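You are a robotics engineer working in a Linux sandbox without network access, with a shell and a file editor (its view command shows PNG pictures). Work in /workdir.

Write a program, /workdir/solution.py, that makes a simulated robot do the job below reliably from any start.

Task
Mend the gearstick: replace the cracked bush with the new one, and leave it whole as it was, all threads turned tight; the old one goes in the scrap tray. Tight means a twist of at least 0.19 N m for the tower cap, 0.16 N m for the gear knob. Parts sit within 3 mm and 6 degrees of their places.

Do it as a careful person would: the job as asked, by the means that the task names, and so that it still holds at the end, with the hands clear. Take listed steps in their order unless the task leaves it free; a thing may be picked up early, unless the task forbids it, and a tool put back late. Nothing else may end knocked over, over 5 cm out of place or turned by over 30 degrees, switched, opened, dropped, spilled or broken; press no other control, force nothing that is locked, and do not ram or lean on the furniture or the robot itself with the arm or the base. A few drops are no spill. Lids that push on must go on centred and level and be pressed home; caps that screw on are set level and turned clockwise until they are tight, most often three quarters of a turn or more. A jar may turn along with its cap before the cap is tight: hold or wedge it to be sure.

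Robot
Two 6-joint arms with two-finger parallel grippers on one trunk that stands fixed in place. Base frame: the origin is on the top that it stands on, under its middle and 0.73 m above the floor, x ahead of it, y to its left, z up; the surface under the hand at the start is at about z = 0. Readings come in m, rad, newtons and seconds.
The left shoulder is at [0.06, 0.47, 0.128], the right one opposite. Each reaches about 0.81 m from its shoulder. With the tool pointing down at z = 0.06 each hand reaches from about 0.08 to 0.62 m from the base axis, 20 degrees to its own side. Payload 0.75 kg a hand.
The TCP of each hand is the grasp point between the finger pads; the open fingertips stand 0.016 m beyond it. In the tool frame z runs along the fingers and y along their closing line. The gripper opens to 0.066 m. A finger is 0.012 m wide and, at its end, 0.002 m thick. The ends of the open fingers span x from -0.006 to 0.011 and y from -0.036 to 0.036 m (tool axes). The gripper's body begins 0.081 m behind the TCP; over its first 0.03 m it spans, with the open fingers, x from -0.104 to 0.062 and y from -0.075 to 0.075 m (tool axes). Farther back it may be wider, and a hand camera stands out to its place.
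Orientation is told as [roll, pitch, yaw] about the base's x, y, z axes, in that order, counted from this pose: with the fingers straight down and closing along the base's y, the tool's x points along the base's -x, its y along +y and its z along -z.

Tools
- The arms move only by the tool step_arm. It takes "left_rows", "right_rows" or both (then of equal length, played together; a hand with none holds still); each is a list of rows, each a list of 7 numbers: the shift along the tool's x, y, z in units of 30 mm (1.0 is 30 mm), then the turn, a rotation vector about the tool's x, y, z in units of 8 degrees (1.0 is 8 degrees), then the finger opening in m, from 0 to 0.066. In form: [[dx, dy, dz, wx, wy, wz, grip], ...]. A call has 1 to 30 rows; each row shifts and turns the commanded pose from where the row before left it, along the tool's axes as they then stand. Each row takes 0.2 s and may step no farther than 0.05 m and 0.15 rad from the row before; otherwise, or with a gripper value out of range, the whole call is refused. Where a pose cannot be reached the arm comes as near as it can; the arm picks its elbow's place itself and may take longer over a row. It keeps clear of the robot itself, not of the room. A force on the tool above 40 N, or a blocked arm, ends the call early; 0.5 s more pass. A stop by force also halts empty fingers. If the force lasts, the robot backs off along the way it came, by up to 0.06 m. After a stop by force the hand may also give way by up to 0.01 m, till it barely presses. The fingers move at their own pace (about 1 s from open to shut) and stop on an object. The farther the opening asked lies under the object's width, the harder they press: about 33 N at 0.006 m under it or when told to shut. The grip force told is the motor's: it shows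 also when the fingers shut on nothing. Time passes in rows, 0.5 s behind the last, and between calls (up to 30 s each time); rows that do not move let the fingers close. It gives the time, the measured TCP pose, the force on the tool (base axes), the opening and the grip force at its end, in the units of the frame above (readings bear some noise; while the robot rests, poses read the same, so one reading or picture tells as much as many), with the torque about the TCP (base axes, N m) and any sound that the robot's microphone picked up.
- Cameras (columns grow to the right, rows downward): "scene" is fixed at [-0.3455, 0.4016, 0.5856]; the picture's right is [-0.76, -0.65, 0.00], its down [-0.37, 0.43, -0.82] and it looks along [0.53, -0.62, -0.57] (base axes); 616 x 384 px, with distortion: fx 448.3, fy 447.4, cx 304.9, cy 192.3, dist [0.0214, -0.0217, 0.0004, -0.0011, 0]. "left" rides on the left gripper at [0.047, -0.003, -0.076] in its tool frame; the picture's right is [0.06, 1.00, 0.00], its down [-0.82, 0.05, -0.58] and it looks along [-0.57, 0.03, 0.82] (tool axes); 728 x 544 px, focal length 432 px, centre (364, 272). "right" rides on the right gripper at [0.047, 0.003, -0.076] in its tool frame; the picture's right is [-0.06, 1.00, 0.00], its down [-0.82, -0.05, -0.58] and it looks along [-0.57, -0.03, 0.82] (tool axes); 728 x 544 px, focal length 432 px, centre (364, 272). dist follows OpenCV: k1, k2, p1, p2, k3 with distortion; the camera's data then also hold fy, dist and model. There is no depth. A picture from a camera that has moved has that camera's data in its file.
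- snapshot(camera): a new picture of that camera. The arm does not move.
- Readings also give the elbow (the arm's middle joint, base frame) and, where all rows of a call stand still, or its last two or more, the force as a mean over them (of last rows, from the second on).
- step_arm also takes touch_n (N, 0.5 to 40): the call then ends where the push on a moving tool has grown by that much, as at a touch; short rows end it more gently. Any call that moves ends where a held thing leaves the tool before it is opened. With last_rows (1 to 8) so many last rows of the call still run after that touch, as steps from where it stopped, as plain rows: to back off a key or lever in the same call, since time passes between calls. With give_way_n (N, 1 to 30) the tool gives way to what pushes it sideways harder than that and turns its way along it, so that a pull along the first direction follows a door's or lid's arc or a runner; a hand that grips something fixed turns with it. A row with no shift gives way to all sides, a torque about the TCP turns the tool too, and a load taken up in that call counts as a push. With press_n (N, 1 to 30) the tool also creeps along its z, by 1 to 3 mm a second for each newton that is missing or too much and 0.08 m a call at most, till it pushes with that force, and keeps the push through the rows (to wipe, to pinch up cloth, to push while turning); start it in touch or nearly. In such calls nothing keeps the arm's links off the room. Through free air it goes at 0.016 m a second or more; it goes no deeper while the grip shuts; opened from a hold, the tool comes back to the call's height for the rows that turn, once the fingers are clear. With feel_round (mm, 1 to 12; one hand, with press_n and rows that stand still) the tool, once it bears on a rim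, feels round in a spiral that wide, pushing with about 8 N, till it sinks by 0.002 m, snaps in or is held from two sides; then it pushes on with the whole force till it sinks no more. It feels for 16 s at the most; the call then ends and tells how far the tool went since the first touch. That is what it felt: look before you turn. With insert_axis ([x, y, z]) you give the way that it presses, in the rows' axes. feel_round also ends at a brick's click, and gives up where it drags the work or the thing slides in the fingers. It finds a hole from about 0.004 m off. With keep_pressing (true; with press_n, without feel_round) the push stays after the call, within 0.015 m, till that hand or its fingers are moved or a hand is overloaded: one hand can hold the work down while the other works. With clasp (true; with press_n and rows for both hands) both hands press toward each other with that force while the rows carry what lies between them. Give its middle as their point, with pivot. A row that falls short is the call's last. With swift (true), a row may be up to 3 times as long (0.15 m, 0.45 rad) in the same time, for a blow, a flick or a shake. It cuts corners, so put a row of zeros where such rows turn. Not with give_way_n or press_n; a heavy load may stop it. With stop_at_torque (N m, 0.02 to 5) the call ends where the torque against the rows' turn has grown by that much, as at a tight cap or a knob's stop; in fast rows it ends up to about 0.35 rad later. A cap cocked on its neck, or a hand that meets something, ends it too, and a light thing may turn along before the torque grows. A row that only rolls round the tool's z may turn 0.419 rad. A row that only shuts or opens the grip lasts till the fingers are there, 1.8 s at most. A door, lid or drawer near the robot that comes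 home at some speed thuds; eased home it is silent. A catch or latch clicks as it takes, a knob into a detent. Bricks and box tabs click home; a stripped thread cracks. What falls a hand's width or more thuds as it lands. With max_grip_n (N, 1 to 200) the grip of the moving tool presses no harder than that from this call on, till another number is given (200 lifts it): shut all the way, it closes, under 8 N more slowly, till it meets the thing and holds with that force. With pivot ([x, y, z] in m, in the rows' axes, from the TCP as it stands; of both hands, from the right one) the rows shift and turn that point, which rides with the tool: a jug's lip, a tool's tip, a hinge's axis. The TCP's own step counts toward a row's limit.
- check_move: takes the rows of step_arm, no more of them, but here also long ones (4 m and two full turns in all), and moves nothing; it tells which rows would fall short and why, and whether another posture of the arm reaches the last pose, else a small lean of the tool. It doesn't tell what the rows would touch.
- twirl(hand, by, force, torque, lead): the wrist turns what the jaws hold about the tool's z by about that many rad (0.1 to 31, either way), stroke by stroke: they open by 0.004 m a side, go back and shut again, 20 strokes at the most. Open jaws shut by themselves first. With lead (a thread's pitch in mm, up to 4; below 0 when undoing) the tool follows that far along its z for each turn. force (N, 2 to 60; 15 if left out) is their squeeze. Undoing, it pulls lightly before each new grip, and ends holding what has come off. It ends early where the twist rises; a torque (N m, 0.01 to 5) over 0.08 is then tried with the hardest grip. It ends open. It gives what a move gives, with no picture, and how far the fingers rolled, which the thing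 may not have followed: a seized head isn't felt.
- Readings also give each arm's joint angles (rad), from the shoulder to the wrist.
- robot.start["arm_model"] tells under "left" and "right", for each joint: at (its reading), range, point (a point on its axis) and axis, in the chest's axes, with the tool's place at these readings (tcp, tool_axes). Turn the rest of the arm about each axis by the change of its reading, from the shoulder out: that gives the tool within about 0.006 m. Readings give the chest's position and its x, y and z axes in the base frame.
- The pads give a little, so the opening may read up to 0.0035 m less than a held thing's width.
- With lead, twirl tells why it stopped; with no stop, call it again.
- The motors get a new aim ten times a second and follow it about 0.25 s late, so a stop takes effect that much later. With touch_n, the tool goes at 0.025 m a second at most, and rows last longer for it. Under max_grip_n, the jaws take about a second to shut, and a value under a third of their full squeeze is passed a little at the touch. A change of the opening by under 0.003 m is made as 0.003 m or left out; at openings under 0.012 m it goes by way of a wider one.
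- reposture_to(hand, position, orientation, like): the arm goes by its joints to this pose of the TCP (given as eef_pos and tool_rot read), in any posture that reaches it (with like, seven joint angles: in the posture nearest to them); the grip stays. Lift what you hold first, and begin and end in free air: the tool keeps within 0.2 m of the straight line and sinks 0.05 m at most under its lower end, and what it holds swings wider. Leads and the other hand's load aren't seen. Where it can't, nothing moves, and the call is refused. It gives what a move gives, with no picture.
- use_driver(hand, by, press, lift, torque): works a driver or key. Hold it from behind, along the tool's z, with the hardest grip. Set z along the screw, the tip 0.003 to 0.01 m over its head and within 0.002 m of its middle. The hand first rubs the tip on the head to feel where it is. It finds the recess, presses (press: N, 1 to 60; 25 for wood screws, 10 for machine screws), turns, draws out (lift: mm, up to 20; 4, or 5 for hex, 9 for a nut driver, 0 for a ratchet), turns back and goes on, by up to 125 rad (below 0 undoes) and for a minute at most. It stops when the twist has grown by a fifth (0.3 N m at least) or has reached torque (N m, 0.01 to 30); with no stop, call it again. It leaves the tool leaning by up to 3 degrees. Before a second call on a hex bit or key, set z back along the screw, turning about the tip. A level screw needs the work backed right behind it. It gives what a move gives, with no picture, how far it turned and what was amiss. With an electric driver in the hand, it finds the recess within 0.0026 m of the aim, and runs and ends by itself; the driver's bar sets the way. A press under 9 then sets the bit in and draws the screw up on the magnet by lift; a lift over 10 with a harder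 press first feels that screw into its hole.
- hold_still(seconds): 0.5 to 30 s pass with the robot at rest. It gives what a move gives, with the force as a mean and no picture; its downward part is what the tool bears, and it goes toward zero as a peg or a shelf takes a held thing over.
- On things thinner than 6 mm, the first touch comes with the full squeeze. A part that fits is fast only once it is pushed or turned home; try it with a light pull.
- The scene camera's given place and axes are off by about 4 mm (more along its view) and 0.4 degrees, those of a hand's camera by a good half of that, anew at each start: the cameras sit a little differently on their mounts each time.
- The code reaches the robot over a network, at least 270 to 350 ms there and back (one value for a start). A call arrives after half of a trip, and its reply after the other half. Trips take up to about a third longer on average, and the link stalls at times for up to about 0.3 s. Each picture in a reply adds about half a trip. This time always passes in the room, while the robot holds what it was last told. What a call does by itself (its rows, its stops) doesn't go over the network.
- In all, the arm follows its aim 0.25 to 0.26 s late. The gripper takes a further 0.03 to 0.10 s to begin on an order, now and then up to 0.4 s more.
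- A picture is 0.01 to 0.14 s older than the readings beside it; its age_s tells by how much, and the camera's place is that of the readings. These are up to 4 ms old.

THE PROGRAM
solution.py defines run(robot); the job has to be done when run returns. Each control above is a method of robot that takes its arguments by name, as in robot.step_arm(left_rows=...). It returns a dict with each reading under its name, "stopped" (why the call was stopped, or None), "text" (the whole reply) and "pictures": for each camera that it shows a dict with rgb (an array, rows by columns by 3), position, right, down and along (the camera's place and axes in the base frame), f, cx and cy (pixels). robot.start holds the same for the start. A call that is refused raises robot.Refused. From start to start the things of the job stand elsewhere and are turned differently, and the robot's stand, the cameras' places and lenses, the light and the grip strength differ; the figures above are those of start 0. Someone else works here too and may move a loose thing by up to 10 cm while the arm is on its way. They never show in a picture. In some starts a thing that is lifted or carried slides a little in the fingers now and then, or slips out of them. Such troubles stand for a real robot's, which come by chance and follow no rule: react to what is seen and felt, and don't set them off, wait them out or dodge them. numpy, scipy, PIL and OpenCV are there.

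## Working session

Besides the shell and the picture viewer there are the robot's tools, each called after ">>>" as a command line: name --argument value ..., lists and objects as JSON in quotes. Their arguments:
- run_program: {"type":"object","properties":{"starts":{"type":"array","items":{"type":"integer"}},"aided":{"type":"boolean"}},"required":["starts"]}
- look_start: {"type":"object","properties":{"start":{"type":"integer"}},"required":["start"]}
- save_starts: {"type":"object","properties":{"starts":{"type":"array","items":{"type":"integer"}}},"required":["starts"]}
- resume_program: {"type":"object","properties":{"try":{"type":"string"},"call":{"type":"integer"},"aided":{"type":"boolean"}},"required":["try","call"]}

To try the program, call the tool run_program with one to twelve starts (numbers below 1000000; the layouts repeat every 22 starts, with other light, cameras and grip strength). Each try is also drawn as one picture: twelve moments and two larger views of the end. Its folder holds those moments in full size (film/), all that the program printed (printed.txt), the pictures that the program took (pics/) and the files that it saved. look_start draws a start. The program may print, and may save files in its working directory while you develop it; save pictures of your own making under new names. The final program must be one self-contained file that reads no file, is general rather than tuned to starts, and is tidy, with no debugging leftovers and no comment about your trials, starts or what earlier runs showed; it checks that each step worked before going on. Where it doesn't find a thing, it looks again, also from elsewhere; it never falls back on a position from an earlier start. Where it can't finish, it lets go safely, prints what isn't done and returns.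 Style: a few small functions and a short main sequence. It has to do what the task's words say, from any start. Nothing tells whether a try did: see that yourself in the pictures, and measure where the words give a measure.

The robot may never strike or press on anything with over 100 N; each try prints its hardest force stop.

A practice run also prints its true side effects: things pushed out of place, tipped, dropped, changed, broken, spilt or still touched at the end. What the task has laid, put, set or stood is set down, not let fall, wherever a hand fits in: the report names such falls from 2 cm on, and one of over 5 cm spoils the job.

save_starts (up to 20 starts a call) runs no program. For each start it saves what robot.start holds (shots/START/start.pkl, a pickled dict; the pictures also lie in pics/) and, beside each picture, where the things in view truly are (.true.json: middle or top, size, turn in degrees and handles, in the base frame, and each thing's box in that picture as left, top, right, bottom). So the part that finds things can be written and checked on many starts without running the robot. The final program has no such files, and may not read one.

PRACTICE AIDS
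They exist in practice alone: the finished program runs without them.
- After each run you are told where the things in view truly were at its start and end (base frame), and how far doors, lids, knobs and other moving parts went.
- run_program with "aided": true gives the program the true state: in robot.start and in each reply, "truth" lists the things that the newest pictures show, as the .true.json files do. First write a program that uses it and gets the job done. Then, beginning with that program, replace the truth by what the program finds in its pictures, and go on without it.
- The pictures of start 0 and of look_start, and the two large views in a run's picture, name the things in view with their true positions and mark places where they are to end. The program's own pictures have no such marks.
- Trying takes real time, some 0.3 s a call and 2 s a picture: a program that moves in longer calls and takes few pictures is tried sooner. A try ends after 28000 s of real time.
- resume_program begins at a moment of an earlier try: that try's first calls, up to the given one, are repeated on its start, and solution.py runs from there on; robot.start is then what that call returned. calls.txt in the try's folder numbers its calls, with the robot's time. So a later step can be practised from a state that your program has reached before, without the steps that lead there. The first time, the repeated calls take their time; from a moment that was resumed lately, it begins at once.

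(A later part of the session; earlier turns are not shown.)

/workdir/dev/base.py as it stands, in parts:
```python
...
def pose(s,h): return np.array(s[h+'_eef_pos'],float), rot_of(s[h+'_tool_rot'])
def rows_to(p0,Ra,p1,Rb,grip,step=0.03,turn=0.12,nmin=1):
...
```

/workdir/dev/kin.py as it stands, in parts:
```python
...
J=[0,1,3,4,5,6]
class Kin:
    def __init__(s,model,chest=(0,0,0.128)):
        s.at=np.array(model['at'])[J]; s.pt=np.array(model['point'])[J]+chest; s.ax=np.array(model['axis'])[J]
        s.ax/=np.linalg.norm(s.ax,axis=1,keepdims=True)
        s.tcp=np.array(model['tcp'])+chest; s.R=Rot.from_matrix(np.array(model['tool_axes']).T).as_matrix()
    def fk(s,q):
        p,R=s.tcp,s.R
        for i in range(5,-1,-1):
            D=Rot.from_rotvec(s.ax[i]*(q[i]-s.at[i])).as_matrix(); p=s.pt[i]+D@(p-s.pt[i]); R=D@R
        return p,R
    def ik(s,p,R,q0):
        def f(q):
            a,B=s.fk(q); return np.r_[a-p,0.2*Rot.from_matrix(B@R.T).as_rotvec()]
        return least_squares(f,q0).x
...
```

```bash
cd /workdir; cat > dev/arm.py <<'E'
import numpy as np, cv2, pickle, time, sys
from scipy.spatial.transform import Rotation as Rot
R0=np.diag([-1.,1,-1])
JN=[0,1,3,4,5,6]
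def turn(v): return Rot.from_rotvec(v).as_matrix()
def rotvec(R): return Rot.from_matrix(R).as_rotvec()
def rot_of(rpy): return Rot.from_euler('xyz',rpy).as_matrix()@R0
def down(yaw): return rot_of([0,0,yaw])
LOG=open('log.txt','w')
def log(*a): print(*a,file=LOG,flush=True)
np.set_printoptions(precision=1,suppress=True,linewidth=200,floatmode='fixed')
SLACK=np.array([4,13,11,2,3,5])*1e-3
SHOTS=[]
class Arm:
    def __init__(s,robot,h):
        s.r=robot; s.h=h; s.read(robot.start); s.grip=max(s.width,0) if s.s[h+'_finger_force']<3 else 0.0; s.u=np.zeros(6)
        m=robot.start.get('arm_model') or MODEL
        m=m[h]
        s.at=np.array(m['at'])[JN]; s.pt=np.array(m['point'])[JN]+robot.start['chest position']; s.ax=np.array(m['axis'])[JN]
    def read(s,r):
        s.s=r; h=s.h
        s.p=np.array(r[h+'_eef_pos']); s.R=rot_of(r[h+'_tool_rot']); s.q=np.array(r[h+'_joint angles'])[JN]
        s.F=np.array(r[h+'_ft_force']); s.M=np.array(r[h+'_moment']); s.width=r[h+'_width']
    def jac(s):
        D=np.eye(3); t=np.zeros(3); cols=[]
        for a,o,dq in zip(s.ax,s.pt,s.q-s.at):
            w=D@a; c=D@o+t; cols.append(np.r_[np.cross(w,s.p-c),w])
            E=turn(w*dq); D=E@D; t=c+E@(t-c)
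        return np.array(cols).T
    def show(s,tag=''):
        r=s.s;h=s.h
        skip=('stopped','clock','left_','right_','chest','left joints allow','right joints allow')
        extra=[l for l in r['text'].split('\n') if not l.startswith(skip)]
        log(tag,'t',r.get('clock'),'p',s.p*1e3,'r',np.degrees(r[h+'_tool_rot']),'F',s.F,'M',r[h+'_moment'],'w %.1f'%(s.width*1e3),r[h+'_finger_force'],'q7 %.2f'%s.q[5],r['stopped'] or '',extra or '')
    def rows(s,rows,tag='',**kw):
        while rows:
            s.read(s.r.step_arm(**{s.h+'_rows':[[float(v) for v in r] for r in rows[:30]]},**kw)); rows=rows[30:]
            if tag: s.show(tag)
            if s.s['stopped']: break
    def shift(s,d,w=np.zeros(3),step=0.03,still=0,tag='',n=1,**kw):
        "base-frame shift d and turn w"
        d=np.array(d,float); w=np.array(w,float)
        n=max(n,int(np.ceil(np.linalg.norm(d)/step)),int(np.ceil(np.linalg.norm(w)/0.13)))
        rows=[[*((turn(w*i/n)@s.R).T@d/n/0.03),*(np.degrees(s.R.T@w/n)/8),s.grip] for i in range(n)]
        s.rows(rows+[[0]*6+[s.grip]]*still,tag,**kw)
    def err(s,p,R): return np.r_[p-s.p,rotvec(R@s.R.T)]
    def go(s,p,R,tol=0.0007,tries=6,step=0.03,tag='go'):
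        p=np.array(p,float)
        for i in range(tries):
            e=s.err(p,R)
            if i and np.linalg.norm(e[:2])<tol and abs(e[2])<1.5*tol and np.linalg.norm(e[3:])<0.012: break
            J=s.jac(); dq=np.linalg.solve(J,e)
            want=np.where(abs(dq)>0.0015,np.sign(dq)*SLACK,s.u)
            cmd=e+J@(want-s.u)
            p0,Ra=s.p,s.R
            s.shift(cmd[:3],cmd[3:],step,still=1)
            moved=-np.linalg.solve(J,s.err(p0,Ra))
            s.u=np.where(abs(moved)>0.003,np.sign(moved)*SLACK,np.clip(want+dq-moved,-SLACK,SLACK))
            if VERB: log('   it',i,'dq',dq*1e3,'moved',moved*1e3,'err',s.err(p,R)*1e3)
            if s.s['stopped']: break
        s.show('%s n=%d e=%s'%(tag,i,s.err(p,R)[:3]*1e3))
    def jaws(s,w,force=None,tag='jaws'):
        s.grip=w
        s.rows([[0]*6+[w]],tag,**({'max_grip_n':force} if force else {}))
    def roll(s,ang,dz=0,rate=0.4,tag='roll',**kw):
        n=max(1,int(np.ceil(abs(ang)/rate)))
        s.rows([[0,0,dz/n/0.03,0,0,np.degrees(ang/n)/8,s.grip]]*n,tag+' %.2f'%ang,**kw)
    def snap(s,tag='',cam=None):
        r=s.r.snapshot(camera=cam or s.h); SHOTS.append((s.s,r,tag))
        if 'truth' in r:
            log('   truth#%d'%(len(SHOTS)-1),tag,'; '.join('%s %s y%d t%s'%(t['name'].split()[-1] if 'bush' not in t['name'] else t['name'],[round(v*1e3) for v in t.get('centre')],t.get('yaw'),t.get('tilt')) for t in r['truth'] if any(k in t['name'] for k in ('bush','gaiter','cap','knob','spring','rod'))))
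        return r
def save(): pickle.dump(SHOTS,open('log.pkl','wb'))
VERB=False
E
cat dev/arm.py > solution.py; cat >> solution.py <<'E'
VERB=True
def run(robot):
    rng=np.random.default_rng(0)
    a=Arm(robot,'left')
    c=np.array([0.32,0.08,0.15])
    for i in range(8):
        t=c+rng.uniform(-0.03,0.03,3)*[1,1,2]
        a.go(t,down(-1.0))
        a.go(t+rng.uniform(-0.003,0.003,3),down(-1.0))
E
```

```text
(no output)
```

>>> run_program --starts '[2]'

```text
start 2: the program ran to its end; ended at 123 s after 96 calls; force stops 0; side effects: none; picture: runs/009_start2/film.png
truly, at the start (base frame, m): gearstick middle [0.18, -0.015, 0.031], turned -90.0 degrees; gear lever rod middle [0.18, -0.015, 0.093], turned -90.0 degrees; new bush middle [0.217, 0.126, 0.016], turned 93.0 degrees; lever gaiter middle [0.18, -0.015, 0.113], turned -90.0 degrees; tower cap middle [0.18, -0.015, 0.077], turned -90.0 degrees; gear knob middle [0.18, -0.015, 0.169], turned -90.0 degrees; scrap tray top [0.106, -0.28, 0.004], turned 99.0 degrees; yellow test lead middle [0.353, -0.48, 0.003]; blue test lead middle [0.353, -0.54, 0.003]; yellow plug middle [0.509, -0.46, 0.007], turned 90.0 degrees; yellow plug middle [0.509, -0.5, 0.007], turned 90.0 degrees; blue plug middle [0.509, -0.52, 0.007], turned 90.0 degrees; blue plug middle [0.509, -0.56, 0.007], turned 90.0 degrees; gearstick leaflet middle [0.529, -0.07, 0.133], turned -73.0 degrees; spare parts board middle [0.129, 0.208, 0.005], turned -68.0 degrees; scrap tray middle [0.106, -0.28, 0.018], turned -81.0 degrees
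truly, at the end (base frame, m): gearstick middle [0.18, -0.015, 0.031], turned -90.0 degrees; gear lever rod middle [0.18, -0.015, 0.093], turned -90.0 degrees; new bush middle [0.217, 0.126, 0.016], turned 93.0 degrees; lever gaiter middle [0.18, -0.015, 0.113], turned -90.0 degrees; tower cap middle [0.18, -0.015, 0.077], turned -90.0 degrees; gear knob middle [0.18, -0.015, 0.169], turned -90.0 degrees; scrap tray top [0.106, -0.28, 0.004], turned 99.0 degrees; yellow test lead middle [0.353, -0.48, 0.003]; blue test lead middle [0.353, -0.54, 0.003]; yellow plug middle [0.509, -0.46, 0.007], turned 90.0 degrees; yellow plug middle [0.509, -0.5, 0.007], turned 90.0 degrees; blue plug middle [0.509, -0.52, 0.007], turned 90.0 degrees; gearstick leaflet middle [0.529, -0.07, 0.133], turned -73.0 degrees; blue plug middle [0.509, -0.56, 0.007], turned 90.0 degrees; spare parts board middle [0.129, 0.208, 0.005], turned -68.0 degrees; scrap tray middle [0.106, -0.28, 0.018], turned -81.0 degrees
```

```bash
cd /workdir; cut -c1-150 $(ls -d runs/* | tail -1)/log.txt | sed 's/ t .*//'
```

```text
   it 0 dq [ -121.0 -1451.9  3212.5   -18.7 -1779.7 -1124.5] moved [ -119.9 -1472.0  3257.8   -13.9 -1804.2 -1118.6] err [ 1.6 -0.0  1.9 -0.9 -4.1 -3.
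   it 1 dq [-1.5 -0.6 -5.6 -3.1  3.2 -3.8] moved [ -2.4   0.4 -25.1   0.1  14.7 -10.4] err [-1.5  2.6 -5.2  7.5  1.2  5.0]
   it 2 dq [  0.9  -1.6  20.3  -3.2 -11.8   6.5] moved [ -3.1  -1.5  33.2  -1.2 -20.7   6.1] err [-0.4 -2.2  3.8 -2.3 -3.8 -4.0]
   it 3 dq [  4.0  -0.5 -12.2  -2.0   8.7   0.5] moved [  2.5  -0.8 -18.6  -8.1  12.3   3.5] err [-2.2 -0.2 -2.0 -0.7  6.7 -3.0]
   it 4 dq [ 1.5  0.2  6.5  6.1 -3.6 -2.9] moved [ 0.8 -0.9 15.1 13.3 -9.0 -8.2] err [ 1.5 -0.4  2.0  2.1 -7.0  3.0]
   it 5 dq [ 0.7  0.9 -8.4 -7.2  5.4  5.5] moved [  0.4   0.5 -14.3  -7.1   7.6   2.2] err [-0.8  0.9 -1.9  3.4  2.2  3.0]
go n=5 e=[-0.8  0.9 -1.9]
   it 0 dq [  3.2 -13.0  19.6  -0.1  -2.6   6.2] moved [ 5.3 -8.8 19.7 -4.3 -2.0 16.3] err [ 0.3 -0.1  2.1 -6.4  0.6 -7.0]
   it 1 dq [ -2.1  -4.3  -0.1   4.1  -0.6 -10.0] moved [ 0.8  0.5 -1.9  2.0 10.3 -8.7] err [  1.8  -1.0   1.8 -12.9  -5.9   2.0]
   it 2 dq [ -2.9  -4.8   1.7   2.2 -10.9  -1.4] moved [ -5.8  -8.6   1.7   9.5 -22.0  -9.1] err [-1.3  2.0 -1.8 16.4  2.2  3.1]
   it 3 dq [ 3.0  3.6  0.0 -7.6 11.2  7.9] moved [ 0.5 -1.7  6.5 -7.4  6.1  1.3] err [-0.7 -1.1 -0.7  3.4  2.2  4.0]
   it 4 dq [ 2.5  5.4 -6.4 -0.1  5.1  6.6] moved [  3.1   8.7 -14.0  -4.2   7.2  13.1] err [-1.3  1.0 -0.6 -0.5  4.4 -5.0]
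   it 5 dq [-0.5 -3.4  7.7  4.1 -2.3 -6.5] moved [ 3.0  0.3  5.4  4.1 -1.6 -4.9] err [ 1.2  1.3  1.1 -1.7 -1.1  2.0]
go n=5 e=[1.2 1.3 1.1]
   it 0 dq [ -34.6 -126.1    6.5   -0.0  117.6  -32.6] moved [ -39.7 -120.6   14.0    5.0  118.6  -38.8] err [  0.1  -2.8   4.8  -9.1 -11.8  -0.0]
   it 1 dq [  5.2  -3.9 -10.4  -4.2   0.0   5.7] moved [  6.4  -8.8 -25.0  -8.5   5.3   7.4] err [-1.6  1.7 -6.6  9.1 11.8 -0.0]
   it 2 dq [-1.1  4.1 15.5  4.4 -5.4 -1.5] moved [ -0.2  14.9  14.4   8.3 -11.9   1.1] err [-0.1  2.3  4.6 -0.4 -5.0 -2.0]
   it 3 dq [ -1.0 -11.2   1.8  -3.9   6.2  -2.5] moved [  0.4 -15.9   2.9  -2.0  11.9  -1.3] err [ 1.7 -0.6 -1.9 -0.6 -2.8 -0.0]
   it 4 dq [-1.4  4.6 -0.8 -1.9 -5.8 -1.2] moved [  0.8   3.0   4.7  -1.8 -11.8  -4.1] err [0.9 0.5 0.9 1.7 1.1 5.0]
   it 5 dq [-2.1  1.5 -5.5 -0.1  6.0  2.9] moved [ -0.7   2.1 -16.4  -2.0  13.1  -0.5] err [-0.4  1.1 -3.0  1.5  3.3  5.0]
go n=5 e=[-0.4  1.1 -3.0]
   it 0 dq [ -8.4   0.2  19.6   1.9 -16.7  -3.6] moved [ -5.6   1.1  24.1  -0.2 -20.2   1.5] err [ 0.9  0.3  1.8 -2.8  0.6 -2.0]
   it 1 dq [-2.8 -1.0 -4.3  2.1  3.4 -5.1] moved [ -5.2   5.3 -18.7   4.3   8.5  -5.7] err [-2.0  1.7 -1.3  3.6 -0.1 -2.0]
   it 2 dq [ 2.3 -6.5 14.6 -2.2 -5.2  0.5] moved [-0.5 -7.0 15.9 -4.3 -4.1 -2.0] err [-1.1 -1.4  0.2 -2.8  0.6  0.0]
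   it 3 dq [ 2.8  0.5 -1.2  2.1 -1.1  2.6] moved [ 3.9 -0.5  0.5  4.0  1.3  3.4] err [ 1.2 -0.2  0.1 -1.4 -3.3 -0.0]
   it 4 dq [-1.0  1.0 -1.7 -1.9 -2.4 -0.8] moved [ 0.7 -0.5 -4.6 -6.6 -4.2  3.5] err [-0.7  0.8 -1.5  2.3  7.5 -2.0]
   it 5 dq [-1.8  1.4  2.9  4.8  1.9 -4.4] moved [ 0.3 -3.4 16.2  4.5 -1.6 -6.2] err [ 2.2 -1.5  1.8 -4.2 -2.7  4.0]
go n=5 e=[ 2.2 -1.5  1.8]
   it 0 dq [  31.3  146.2 -316.5    0.4  165.3   35.2] moved [  24.6  151.7 -322.8    4.5  165.3   23.1] err [-2.8  0.0  0.7  3.0 -2.8  5.0]
   it 1 dq [ 6.1 -6.4  8.6 -4.0 -1.4 10.8] moved [ 7.0 -3.2  8.0 -6.2  2.9 16.5] err [ 0.3 -0.5  1.5 -7.0 -2.1 -5.0]
   it 2 dq [-0.9 -3.3  0.6  2.1 -4.3 -5.7] moved [ 0.1 -6.3  6.9  0.0 -5.6 -6.8] err [ 0.6 -0.8  0.4 -2.8  0.6  2.0]
   it 3 dq [-1.0  3.0 -6.3  2.1  1.3  1.1] moved [ 0.2 -0.7 -3.6  2.2 -4.7  0.4] err [ 0.2  0.8 -1.0  5.9  3.8  2.0]
   it 4 dq [-1.2  3.7 -2.7 -0.2  6.1  0.7] moved [ 0.2  1.6 -2.7  4.9  8.2 -1.4] err [ 1.7  0.5 -1.0  2.7 -4.2  4.0]
   it 5 dq [-1.5  2.1 -0.0 -5.0 -2.2  2.1] moved [  0.5   9.8 -15.6 -12.0   5.5   5.6] err [-1.3  1.1 -0.7 -3.8  5.9 -2.0]
go n=5 e=[-1.3  1.1 -0.7]
   it 0 dq [ -1.1 -21.7  38.2   7.0 -16.5  -2.5] moved [ -0.5 -27.6  56.1  10.0 -26.2  -1.5] err [ 1.6 -0.7  2.3 -0.1 -3.6 -0.0]
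   it 1 dq [ -0.7   5.4 -16.7  -3.0   9.3  -0.8] moved [  0.4  -0.7 -14.2  -2.8   3.8  -4.7] err [ 0.3  0.6 -2.3  7.6  4.8  5.0]
   it 2 dq [-1.1  6.0 -2.5 -0.2  5.4  3.9] moved [-0.1  8.4 -6.1 -0.2  6.7 -0.1] err [0.1 0.7 0.1 0.0 0.0 5.0]
   it 3 dq [-0.9 -2.4  3.6 -0.0 -1.3  4.1] moved [ 0.3 -1.6 11.6 -4.2 -1.1 12.0] err [ 0.6 -1.3  2.8 -9.7 -1.5 -7.0]
   it 4 dq [-1.2 -1.0 -7.8  4.1 -0.2 -7.9] moved [  0.2   0.2 -27.2   7.3   6.1 -12.4] err [-0.2  2.7 -5.2 11.7  3.9  6.0]
   it 5 dq [-1.3 -1.9 20.4 -3.3 -6.6  4.4] moved [ -1.7  -1.0  26.2   0.6 -11.3   4.3] err [ 0.5  0.3  2.2  0.5 -4.4 -0.0]
go n=5 e=[0.5 0.3 2.2]
   it 0 dq [  29.0 -184.6  583.6   -4.0 -401.1   27.6] moved [  30.5 -184.9  592.6   -6.1 -401.0   37.9] err [ 1.2 -1.2  2.6 -8.6 -3.2 -9.0]
   it 1 dq [ -1.5  -3.0  -4.2   1.9  -1.8 -11.0] moved [  0.1  -4.3 -12.0   1.7  -2.8 -20.4] err [-0.7  2.5 -2.8  8.4  5.4 11.0]
   it 2 dq [-1.5  1.0  7.9 -0.0  1.0  9.5] moved [-2.1 -1.8 10.4 -2.2  1.4 18.5] err [-0.2 -0.9 -0.6 -1.1  1.7 -9.0]
   it 3 dq [ 0.6  2.8 -2.4  2.1 -0.4 -9.0] moved [ -1.7   5.6  -9.1   4.1   1.4 -11.8] err [-1.3  0.9 -0.6  2.8 -0.6  0.0]
   it 4 dq [ 2.2 -2.9  6.7 -2.1 -1.8  2.8] moved [-0.3 -5.4 13.7 -3.1 -1.2  0.5] err [-0.1 -2.4  0.8 -4.7 -1.9  0.0]
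   it 5 dq [ 2.6  2.5 -6.9  1.0 -0.6  2.3] moved [  3.8   2.1 -11.1  -1.1   2.0   5.1] err [-0.2  0.7 -1.4  0.6  2.8 -1.0]
go n=5 e=[-0.2  0.7 -1.4]
   it 0 dq [ 1.7 -7.3 13.6  2.1 -4.3  0.1] moved [ 2.4 -6.7 17.1  2.2 -3.4  2.9] err [ 0.9 -0.8  1.3 -4.2 -2.7 -2.0]
   it 1 dq [-0.7 -0.7 -3.4 -0.1 -0.9 -2.7] moved [ 0.7 -1.9 -9.5 -2.3 -0.6  1.4] err [-0.7  1.6 -2.3  4.8  5.5 -2.0]
   it 2 dq [-1.5  1.2  6.1  2.2 -0.3 -4.1] moved [ -0.1  -1.1  11.4   4.3  -3.4 -12.3] err [ 1.3 -0.1  0.5  1.1 -1.7  9.0]
   it 3 dq [-1.4  2.2 -5.2 -2.1  3.0  8.2] moved [ -0.7   5.9 -16.8  -2.1   8.9   3.9] err [-0.8  1.9 -1.6  1.7  1.1  5.0]
   it 4 dq [-0.7 -3.8 11.8  0.0 -6.0  4.3] moved [  0.3  -8.5  21.0  -7.2 -10.4  15.2] err [ 0.0 -1.8  0.5 -3.8  5.9 -8.0]
   it 5 dq [ -1.0   4.5  -9.0   7.3   4.3 -11.1] moved [  0.4  11.0 -20.3  12.5  10.9 -18.2] err [ 0.5  2.3 -0.2  1.0 -5.3  7.0]
go n=5 e=[ 0.5  2.3 -0.2]
   it 0 dq [ -36.2  -70.1 -286.1   -6.0  354.4  -25.2] moved [ -32.8  -87.7 -293.2   -4.2  355.1  -22.2] err [  0.3   3.1 -10.2  21.3  11.3   0.0]
   it 1 dq [-3.2  4.0 27.6 -2.4 -7.7 -3.5] moved [ -3.5  18.6  48.5  -2.8 -18.1  -3.9] err [ -0.3   0.0  13.3 -21.0 -13.5   0.0]
   it 2 dq [  0.2 -17.8 -15.9   0.6   8.8   0.3] moved [ -2.3 -10.6 -37.2  -1.4  20.7  -2.5] err [-2.4  0.6 -2.8  0.6  2.8 -0.0]
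   it 3 dq [  2.6  -8.2  22.7   2.0 -12.5   2.8] moved [  0.2 -15.5  41.5   2.0 -24.9  -1.5] err [-0.3 -1.6  2.1  0.8  0.5  2.0]
   it 4 dq [  2.3   6.8 -17.8  -0.0  12.0   4.3] moved [ -0.9  10.2 -26.6   4.0  17.6   8.5] err [-1.0  0.1 -1.0  2.2 -3.4 -7.0]
   it 5 dq [ 3.2 -3.5  9.1 -4.0 -5.7 -4.3] moved [ 3.7 -5.3 17.5 -6.1 -7.4 -2.0] err [ 0.5 -1.1  1.7 -5.3 -1.0 -2.0]
go n=5 e=[ 0.5 -1.1  1.7]
   it 0 dq [ -6.8   5.1 -16.8   2.1   6.7  -8.6] moved [ -1.8   0.7 -18.2   0.3   5.5 -13.8] err [ 1.6  1.2 -2.5  4.8  5.4 10.0]
   it 1 dq [-5.0  4.3  1.5  1.8  1.2  5.3] moved [-6.9 15.4 -1.7  1.1 16.3  1.3] err [  0.0  -1.9   4.4 -19.4 -12.4   2.0]
   it 2 dq [  1.9 -11.4   3.4   0.8 -15.0   4.0] moved [ -0.1  -9.3  -0.5   4.1 -20.1   9.4] err [-1.3  1.3 -0.1  7.5  1.3 -7.0]
   it 3 dq [ 2.0 -2.1  3.7 -3.2  5.3 -5.4] moved [ 3.4 -5.2  1.7 -9.2 10.3 -8.7] err [ 0.1 -1.1 -2.1 -3.2  5.1  4.0]
   it 4 dq [-1.4  3.2  2.0  6.1 -5.0  3.3] moved [  0.2   5.0  -0.3   4.2 -11.5   9.7] err [-0.7  1.7  0.2  4.8  5.5 -5.0]
   it 5 dq [-1.6 -1.8  2.2  1.9  6.6 -6.4] moved [-0.6 -3.4  1.8  4.0  6.7 -8.1] err [ 0.8  0.4 -0.9  2.8 -0.6  3.0]
go n=5 e=[ 0.8  0.4 -0.9]
   it 0 dq [  -2.7  -48.0  430.8   -2.2 -380.8   -0.7] moved [  -4.2  -61.3  414.3    0.5 -374.9   -6.9] err [ -0.4   0.2 -11.3  21.3  11.2   5.0]
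   it 1 dq [ 1.6 23.2  0.4 -3.0  0.3  7.2] moved [ 0.3 46.9  5.5 -3.8 -2.5 11.0] err [ -0.1  -1.3  12.9 -21.8 -14.1  -5.0]
   it 2 dq [  1.4 -26.1  -1.4   0.6   1.5  -3.8] moved [  0.4 -26.4   2.1   0.4   3.4  -6.7] err [ 0.3 -1.4  0.8 -4.2 -2.7  2.0]
   it 3 dq [ 1.0  0.4 -3.5  0.2 -1.9  3.0] moved [  2.8  -1.7 -22.9  -1.2  -1.5   3.1] err [-2.4  4.5 -6.7 16.6 13.0  2.0]
   it 4 dq [-1.8  1.4 20.0  1.4 -0.4 -0.1] moved [ 0.6 -1.8 34.1 -0.8 -9.3  3.8] err [ 1.6 -1.1  2.6 -2.8  0.6 -1.0]
   it 5 dq [ -2.4   2.8 -13.5   2.1   8.8  -3.9] moved [ -2.0   4.6 -18.8   4.2  11.3  -3.9] err [ 0.0  1.0 -0.7  1.9 -1.1  0.0]
go n=5 e=[ 0.0  1.0 -0.7]
   it 0 dq [-2.8  1.3  4.2 -2.1 -4.5 -2.4] moved [-3.2  2.3  7.7 -0.1 -6.1 -3.2] err [ 0.5 -0.4  1.6 -1.4 -3.3 -0.0]
   it 1 dq [ 0.4 -1.1 -3.5 -2.0  1.6  0.8] moved [ -0.3   6.3 -16.2  -2.0   6.8   0.2] err [-1.5  1.6 -0.1  0.0  0.0  0.0]
   it 2 dq [ 0.6 -7.5 12.8  0.0 -5.3  0.6] moved [ -0.0 -12.0  20.1  -5.2  -4.3  -0.9] err [ 0.0 -2.4 -0.0 -6.1  2.1  2.0]
   it 3 dq [ 0.7  4.4 -7.2  5.3 -1.1  1.5] moved [  0.4   8.4 -19.4  10.6   0.3   4.1] err [-0.9  2.9 -1.6  8.6 -0.4 -4.0]
   it 4 dq [ 0.2 -4.1 12.3 -5.3 -1.3 -2.7] moved [  0.0 -11.8  33.0 -10.6  -9.4  -3.8] err [ 1.1 -3.6  2.4 -6.9  1.5  2.0]
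   it 5 dq [  0.2   7.3 -20.2   5.3   8.0   0.9] moved [ -0.9   8.5 -30.4   5.5  12.0  -2.2] err [-1.5  1.3 -2.4  4.2  2.7  2.0]
go n=5 e=[-1.5  1.3 -2.4]
   it 0 dq [ -11.0 -189.2  -11.4   -0.1  205.6   -8.9] moved [  -4.8 -184.8  -28.6    4.0  216.5   -3.7] err [ 1.9  4.0 -2.9  3.8 -2.3  0.0]
   it 1 dq [ -6.6  -7.4  20.8  -4.1 -11.6  -6.8] moved [-10.5 -11.1  34.7  -4.1 -21.7 -12.7] err [-0.9 -1.7  2.5  0.0  0.0  2.0]
   it 2 dq [  4.0   3.3 -13.3   0.0   9.9   6.0] moved [  0.6  10.7 -23.3  -0.9  11.6   0.6] err [-2.6  0.8  0.3  0.3  1.4  2.0]
   it 3 dq [ 3.4 -7.4 10.2  0.9 -1.7  5.4] moved [  5.1 -11.1  18.4  -3.4   0.6  14.0] err [ 1.3 -1.9  0.8 -8.0 -0.4 -7.0]
   it 4 dq [-1.7  3.6 -8.0  4.2 -2.5 -8.6] moved [ -0.2   9.8 -22.4   7.4   0.8 -12.1] err [-0.4  2.9 -1.5  5.8  0.2  5.0]
   it 5 dq [-1.4 -6.4 14.7 -3.3 -3.4  3.5] moved [ -3.4 -11.7  23.6  -0.2  -6.9   3.5] err [ 0.6 -1.3  0.3  1.6 -2.5 -2.0]
go n=5 e=[ 0.6 -1.3  0.3]
   it 0 dq [ 3.1  2.0 -0.3 -3.0 -1.8  1.0] moved [-0.5  4.1  5.5 -1.1 -6.7  1.4] err [-1.0 -0.7  2.7 -1.4 -3.3 -4.0]
   it 1 dq [ 3.6 -2.3 -5.7 -1.9  4.9 -0.5] moved [  4.4   1.2 -28.2  -5.7  20.7   0.4] err [-1.2  1.0 -5.2  0.4  5.0 -0.0]
   it 2 dq [ -0.8  -4.0  23.3   3.9 -16.1  -0.6] moved [  0.4  -4.0  35.7   3.8 -26.5   0.7] err [ 0.6  0.1  3.7 -1.7 -1.1 -0.0]
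   it 3 dq [ -1.3  -0.4 -11.7   0.1  10.2  -1.3] moved [  0.9  -2.7 -18.9   0.4  11.7   0.9] err [ 0.3  1.4 -3.2  6.7  4.3 -0.0]
   it 4 dq [-2.2  2.0  7.5 -0.3 -1.6 -2.2] moved [ 0.3  6.5  9.2  1.4 -0.6  0.4] err [ 1.3  0.7  2.5 -4.8 -5.5 -0.0]
   it 5 dq [-2.5 -4.6 -1.6 -1.7 -0.9 -2.5] moved [-3.1 -6.4 -6.4 -1.3 -4.2 -3.1] err [-1.0  1.1 -2.3  8.4  5.4 -0.0]
go n=5 e=[-1.0  1.1 -2.3]
   it 0 dq [  30.4  115.4   48.8   -0.8 -154.3   30.4] moved [  29.2  129.9   45.4   -4.7 -144.5   31.1] err [ -0.9  -0.9   5.5 -19.3  -8.8  -2.0]
   it 1 dq [  1.3 -17.5   9.7   3.3 -13.2  -1.0] moved [  3.0 -12.7  -2.4   7.4  -2.7   0.1] err [ 0.9  1.6 -1.3 -0.4 -5.0 -0.0]
   it 2 dq [ -1.6  -4.9  12.3  -4.0 -10.4  -1.2] moved [  0.9  -6.6   5.2  -5.9 -10.7   1.5] err [-0.2  1.9 -2.9  6.5  6.5 -0.0]
   it 3 dq [-2.5  1.7  7.0  1.9  0.3 -2.7] moved [ -5.0  -1.0  19.3   4.0 -11.3  -5.5] err [-0.3 -0.9  2.4  2.8 -0.6  0.0]
   it 4 dq [  2.5   2.4 -11.9  -2.1  11.5   2.8] moved [  2.6   3.0 -23.6  -2.0  18.6   4.9] err [-0.7  1.2 -3.2  3.4  2.2 -2.0]
   it 5 dq [-0.0 -0.9 12.2 -0.1 -7.3 -2.0] moved [  0.9   0.2  24.1  -1.2 -15.4  -7.9] err [ 0.9 -0.8  4.1 -4.8 -1.8  7.0]
go n=5 e=[ 0.9 -0.8  4.1]
   it 0 dq [ -3.2   8.0 -29.2   1.1  16.2   3.6] moved [ -1.4   8.4 -35.8   1.2  18.4   7.4] err [ 0.1  1.4 -1.8  3.4  2.2 -2.0]
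   it 1 dq [-1.8 -0.6  6.8 -0.1 -2.3 -3.8] moved [  0.2   0.1  20.3  -0.1 -11.4   0.2] err [ 1.5 -0.6  4.3 -4.2 -2.7 -2.0]
   it 2 dq [ -2.0  -1.0 -13.0   0.1   9.0  -4.0] moved [ -1.1   1.9 -31.8  -3.0  22.7  -9.7] err [-1.1  1.3 -4.2  0.1  3.6  7.0]
   it 3 dq [ -0.9  -3.4  19.5   3.0 -14.0   5.9] moved [-2.4 -1.2 14.4  0.9 -9.1  4.5] err [-1.1 -0.5 -0.5 -2.8  0.6  0.0]
   it 4 dq [ 1.6 -2.1  5.0  2.1 -4.9  1.4] moved [-0.7 -0.5  9.1  2.0 -8.6  8.1] err [-0.8 -0.8  2.0 -1.7 -1.1 -9.0]
   it 5 dq [ 2.2 -1.7 -4.0  0.0  3.8 -6.8] moved [  2.6  -1.2 -11.2   0.1   5.4  -8.4] err [-0.6  1.2 -1.9  4.2  2.7  2.0]
go n=5 e=[-0.6  1.2 -1.9]
```

```bash
cd /workdir; cat dev/base.py > solution.py; sed -n '4,19p' dev/kin.py >> solution.py; cat >> solution.py <<'E'
from scipy.optimize import least_squares
def run(robot):
    out=[];h='left'
    K=Kin(robot.start['arm_model'][h])
    p=np.array([0.30,0.06,0.20]); rpy=[0,0,-1.0]
    s=robot.reposture_to(hand=h,position=list(p),orientation=rpy)
    R=rot_of(rpy); q0=K.ik(p,R,np.array(s['left_joint angles'])[J])
    seq=list(range(0,20,4))+list(range(20,-20,-4))+list(range(-20,20,4))+[20,10,0,-10,-20,-10,0,10,20,0,-20,0,20,-20,20,10,15,5,10,0,5,-5]
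    for v in seq:
        qc=q0+v*1e-3*np.array([0.5,1,1,0.5,-0.6,0.6])
        p1,R1=K.fk(qc)
        s=robot.step_arm(left_rows=rows_to(p,R,p1,R1,0.066)+[[0]*6+[0.066]]); p,R=p1,R1
        out.append((qc-q0,K.ik(*pose(s,h),qc)-q0,np.array(s['left_joint angles'])[J]-q0))
    pickle.dump(out,open('log.pkl','wb'))
E
sed -i 's/^class Kin/J=[0,1,3,4,5,6]\nclass Kin/' solution.py; sed -i "/^if __name__/d" solution.py; python3 -m py_compile solution.py && echo ok
```

```text
ok
```

>>> run_program --starts '[2,14]'

```text
start 2: the program ran to its end; ended at 60 s after 48 calls; force stops 0; side effects: none; picture: runs/010_start2/film.png
truly, at the start (base frame, m): gearstick middle [0.18, -0.015, 0.031], turned -90.0 degrees; gear lever rod middle [0.18, -0.015, 0.093], turned -90.0 degrees; new bush middle [0.217, 0.126, 0.016], turned 93.0 degrees; lever gaiter middle [0.18, -0.015, 0.113], turned -90.0 degrees; tower cap middle [0.18, -0.015, 0.077], turned -90.0 degrees; gear knob middle [0.18, -0.015, 0.169], turned -90.0 degrees; scrap tray top [0.106, -0.28, 0.004], turned 99.0 degrees; yellow test lead middle [0.353, -0.48, 0.003]; blue test lead middle [0.353, -0.54, 0.003]; yellow plug middle [0.509, -0.46, 0.007], turned 90.0 degrees; yellow plug middle [0.509, -0.5, 0.007], turned 90.0 degrees; blue plug middle [0.509, -0.52, 0.007], turned 90.0 degrees; blue plug middle [0.509, -0.56, 0.007], turned 90.0 degrees; gearstick leaflet middle [0.529, -0.07, 0.133], turned -73.0 degrees; spare parts board middle [0.129, 0.208, 0.005], turned -68.0 degrees; scrap tray middle [0.106, -0.28, 0.018], turned -81.0 degrees
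truly, at the end (base frame, m): gearstick middle [0.18, -0.015, 0.031], turned -90.0 degrees; gear lever rod middle [0.18, -0.015, 0.093], turned -90.0 degrees; new bush middle [0.217, 0.126, 0.016], turned 93.0 degrees; lever gaiter middle [0.18, -0.015, 0.113], turned -90.0 degrees; tower cap middle [0.18, -0.015, 0.077], turned -90.0 degrees; gear knob middle [0.18, -0.015, 0.169], turned -90.0 degrees; scrap tray top [0.106, -0.28, 0.004], turned 99.0 degrees; yellow test lead middle [0.353, -0.48, 0.003]; blue test lead middle [0.353, -0.54, 0.003]; yellow plug middle [0.509, -0.46, 0.007], turned 90.0 degrees; yellow plug middle [0.509, -0.5, 0.007], turned 90.0 degrees; blue plug middle [0.509, -0.52, 0.007], turned 90.0 degrees; blue plug middle [0.509, -0.56, 0.007], turned 90.0 degrees; gearstick leaflet middle [0.529, -0.07, 0.133], turned -73.0 degrees; spare parts board middle [0.129, 0.208, 0.005], turned -68.0 degrees; scrap tray middle [0.106, -0.28, 0.018], turned -81.0 degrees

start 14: the program ran to its end; ended at 60 s after 48 calls; force stops 0; side effects: none; picture: runs/010_start14/film.png
truly, at the start (base frame, m): gearstick middle [0.18, 0.035, 0.031], turned -90.0 degrees; new bush middle [0.115, 0.246, 0.019], turned 53.0 degrees; lever gaiter middle [0.18, 0.035, 0.113], turned -90.0 degrees; tower cap middle [0.18, 0.035, 0.077], turned -90.0 degrees; gear knob middle [0.18, 0.035, 0.169], turned -90.0 degrees; scrap tray top [0.167, -0.182, 0.004], turned 53.0 degrees; gearstick leaflet middle [0.538, 0.133, 0.133], turned -91.0 degrees; scrap tray middle [0.167, -0.182, 0.018], turned -127.0 degrees; spare parts board middle [0.086, 0.25, 0.005], turned -74.0 degrees; yellow test lead middle [0.353, -0.43, 0.003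]; yellow plug middle [0.509, -0.41, 0.007], turned 90.0 degrees; blue test lead middle [0.353, -0.49, 0.003]; red test lead middle [0.353, 0.5, 0.003]; yellow plug middle [0.509, -0.45, 0.007], turned 90.0 degrees; blue plug middle [0.509, -0.47, 0.007], turned 90.0 degrees; red plug middle [0.509, 0.48, 0.007], turned 90.0 degrees
truly, at the end (base frame, m): gearstick middle [0.18, 0.035, 0.031], turned -90.0 degrees; new bush middle [0.115, 0.246, 0.019], turned 53.0 degrees; lever gaiter middle [0.18, 0.035, 0.113], turned -90.0 degrees; tower cap middle [0.18, 0.035, 0.077], turned -90.0 degrees; gear knob middle [0.18, 0.035, 0.169], turned -90.0 degrees; scrap tray top [0.167, -0.182, 0.004], turned 53.0 degrees; gearstick leaflet middle [0.538, 0.133, 0.133], turned -91.0 degrees; scrap tray middle [0.167, -0.182, 0.018], turned -127.0 degrees; spare parts board middle [0.086, 0.25, 0.005], turned -74.0 degrees; yellow test lead middle [0.353, -0.43, 0.003]; yellow plug middle [0.509, -0.41, 0.007], turned 90.0 degrees; blue test lead middle [0.353, -0.49, 0.003]; yellow plug middle [0.509, -0.45, 0.007], turned 90.0 degrees; blue plug middle [0.509, -0.47, 0.007], turned 90.0 degrees
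```

```bash
cd /workdir; cat > dev/plot.py <<'E'
import numpy as np, cv2
def panel(series,w=300,h=300,lim=None,title=''):
    im=np.full((h,w,3),255,np.uint8)
    allp=np.vstack([np.c_[x,y] for x,y in series]); lo,hi=allp.min(0),allp.max(0)
    if lim is not None: lo,hi=np.array(lim[0],float),np.array(lim[1],float)
    f=lambda p:(int(20+(p[0]-lo[0])/(hi[0]-lo[0]+1e-9)*(w-40)),int(h-20-(p[1]-lo[1])/(hi[1]-lo[1]+1e-9)*(h-40)))
    cols=[(200,0,0),(0,0,220),(0,150,0),(200,120,0),(150,0,150),(0,150,150)]
    for k,(x,y) in enumerate(series):
        P=[f(p) for p in zip(x,y)]
        for a,b in zip(P,P[1:]): cv2.line(im,a,b,cols[k%6],1,cv2.LINE_AA)
        for a in P: cv2.circle(im,a,2,cols[k%6],-1)
    cv2.putText(im,'%s x %.1f..%.1f y %.1f..%.1f'%(title,lo[0],hi[0],lo[1],hi[1]),(3,12),0,0.36,(0,0,0))
    return im
E
python3 - <<'E'
import sys; sys.path.insert(0,'dev')
from plot import *
import pickle
from PIL import Image
rows=[]
for r in ['010_start2','010_start14']:
    o=np.array(pickle.load(open(f'runs/{r}/log.pkl','rb')))*1e3
    rows.append(np.hstack([panel([(o[:26,0,j],o[:26,1,j]),(o[25:40,0,j],o[25:40,1,j]),(o[39:,0,j],o[39:,1,j])],title='j%d'%j) for j in range(6)]))
Image.fromarray(np.vstack(rows)).save('pics/m.png')
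E
```

```text
(no output)
```

View /workdir/pics/m.png

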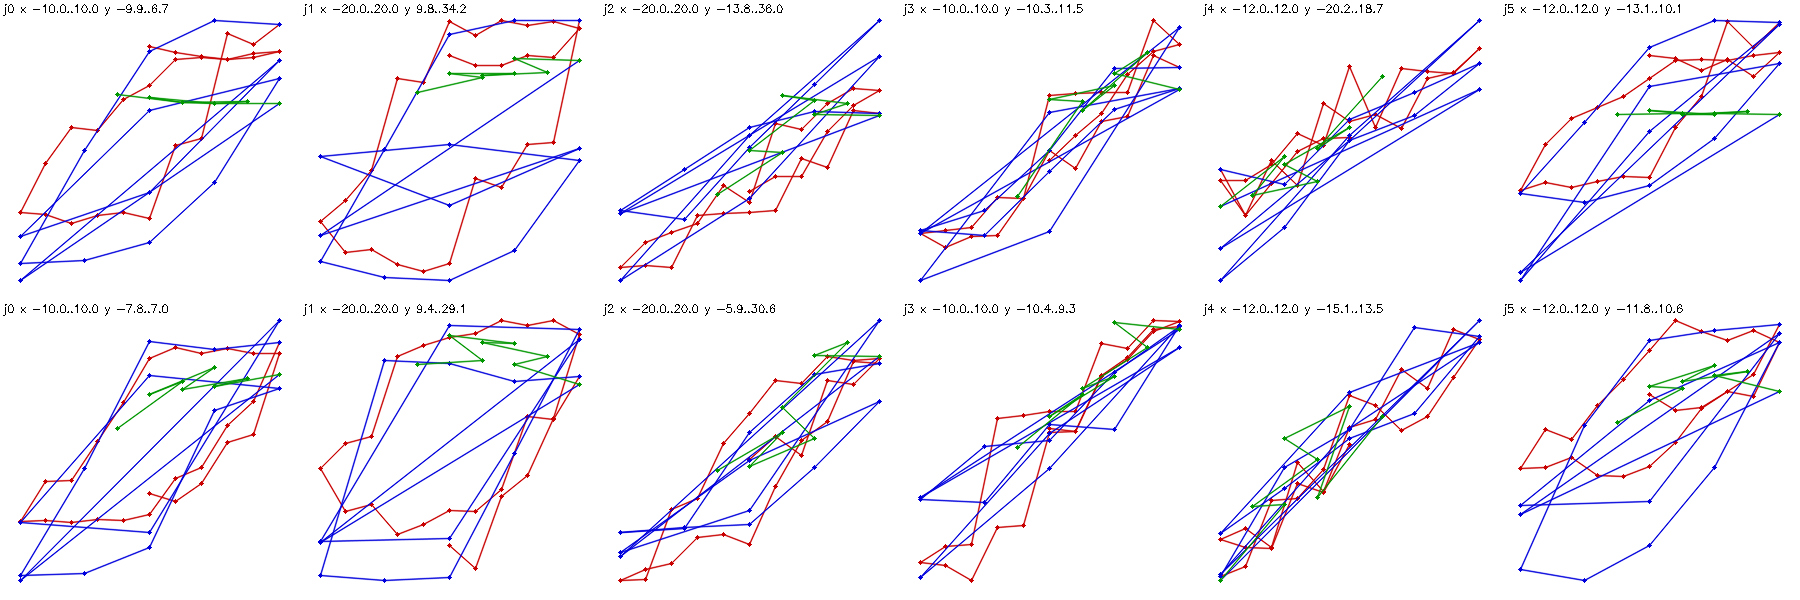

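```bash
cd /workdir; python3 - <<'E'
import sys; sys.path.insert(0,'dev')
from plot import *
import pickle
from PIL import Image
rows=[]
for r in ['010_start2','010_start14']:
    o=np.array(pickle.load(open(f'runs/{r}/log.pkl','rb')))*1e3
    print((o[:,1]-o[:,2]).std(0))
    t=np.arange(len(o))
    rows.append(np.hstack([panel([(t,o[:,0,j]),(t,o[:,1,j]-o[:,1,j].mean()),(t,o[:,2,j]-o[:,2,j].mean())],w=600,title='j%d'%j) for j in (1,2,4)]))
Image.fromarray(np.vstack(rows)).save('pics/m.png')
E
```

```text
[0.6264743  0.7849433  1.24483616 0.8511867  1.01921405 0.87888757]
[0.78190581 0.85191386 1.1654715  0.82324899 1.22500822 1.00001979]
```

View /workdir/pics/m.png

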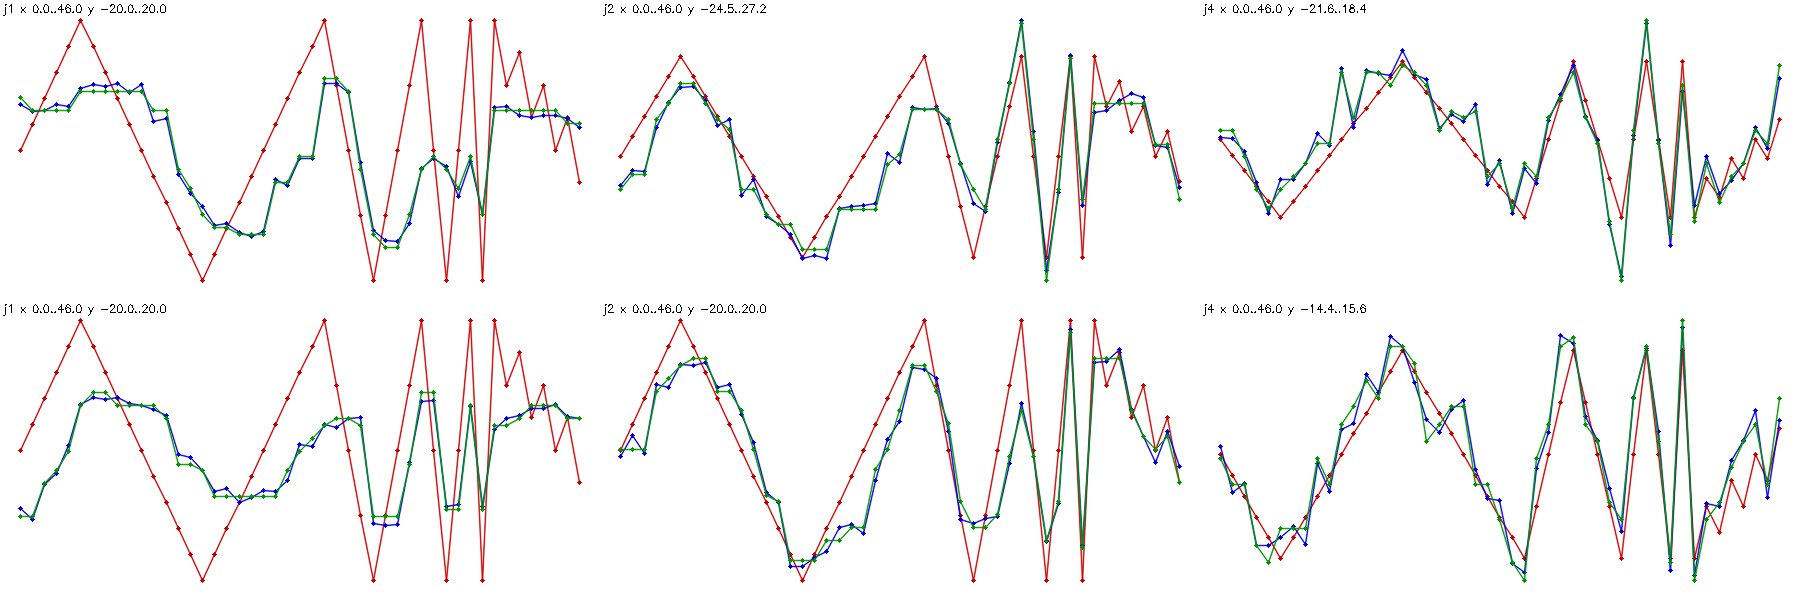

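```bash
cd /workdir; sed -i 's/^SLACK=.*/SLACK=np.array([3,9,4.5,1,0.5,3])*1e-3/; s/tol=0.0007/tol=0.001/; s/abs(dq)>0.0015/abs(dq)>0.002/' dev/arm.py
cat dev/arm.py > solution.py; cat >> solution.py <<'E'
def run(robot):
    a=Arm(robot,'left')
    g=np.array([0.13,-0.015,0])+[0.001,-0.002,-0.0015]
    Y=down(-1.4)
    a.go([0.25,0.1,0.24],Y,tries=1)
    a.go(g+[0,0,0.215],Y)
    a.go(g+[0,0,0.175],Y)
    for k in range(10):
        a.roll(2.8 if k==0 else 5.6)
        a.jaws(0,25)
        a.roll(-5.6,-0.0011)
        z0=a.p[2]
        a.shift([0,0,0.008],n=3,tag='pull')
        a.snap()
        if a.F[2]>-6:
            a.shift([0,0,0.006],n=3,tag='pull')
            if a.F[2]>-6: break
            a.shift([0,0,-0.006],n=3,tag='back')
        a.shift([0,0,-0.008],n=3,tag='back')
        a.jaws(0.055)
    a.shift([0,0,0.02],n=3,tag='up')
    a.snap()
    a.roll(2.8)
    a.snap()
    save()
E
```

```text
(no output)
```

>>> run_program --starts '[8]' --aided true

```text
start 8: the program ran to its end; ended at 156 s after 76 calls; force stops 0; side effects: gl knob on the floor; picture: runs/011_start8/film.png
truly, at the start (base frame, m): gearstick middle [0.13, -0.015, 0.031], turned -90.0 degrees; gear lever rod middle [0.13, -0.015, 0.093], turned -90.0 degrees; new bush middle [0.164, 0.094, 0.016], turned -7.0 degrees; lever gaiter middle [0.13, -0.015, 0.113], turned -90.0 degrees; tower cap middle [0.13, -0.015, 0.077], turned -90.0 degrees; gear knob middle [0.13, -0.015, 0.169], turned -90.0 degrees; scrap tray top [0.047, -0.214, 0.004], turned 95.0 degrees; yellow plug middle [0.459, -0.46, 0.007], turned 90.0 degrees; yellow plug middle [0.459, -0.5, 0.007], turned 90.0 degrees; gearstick leaflet middle [0.506, -0.032, 0.133], turned -93.0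 degrees; blue plug middle [0.459, -0.52, 0.007], turned 90.0 degrees; yellow test lead middle [0.303, -0.48, 0.003]; blue plug middle [0.459, -0.56, 0.007], turned 90.0 degrees; blue test lead middle [0.303, -0.54, 0.003]; spare parts board middle [0.133, 0.223, 0.005], turned -101.0 degrees; scrap tray middle [0.047, -0.214, 0.018], turned -85.0 degrees
truly, at the end (base frame, m): gearstick middle [0.138, -0.008, 0.031], turned -81.0 degrees; gear lever rod middle [0.138, -0.008, 0.093], turned -80.0 degrees; new bush middle [0.164, 0.094, 0.016], turned -7.0 degrees; lever gaiter middle [0.138, -0.008, 0.113], turned -81.0 degrees; tower cap middle [0.138, -0.008, 0.077], turned -81.0 degrees; scrap tray top [0.047, -0.214, 0.004], turned 95.0 degrees; yellow plug middle [0.459, -0.46, 0.007], turned 90.0 degrees; yellow plug middle [0.459, -0.5, 0.007], turned 90.0 degrees; blue plug middle [0.459, -0.52, 0.007], turned 90.0 degrees; yellow test lead middle [0.303, -0.48, 0.003]; blue plug middle [0.459, -0.56, 0.007], turned 90.0 degrees; blue test lead middle [0.303, -0.54, 0.003]; scrap tray middle [0.047, -0.214, 0.018], turned -85.0 degrees; spare parts board middle [0.133, 0.223, 0.005], turned -101.0 degrees; gearstick leaflet middle [0.506, -0.032, 0.133], turned -93.0 degrees
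```

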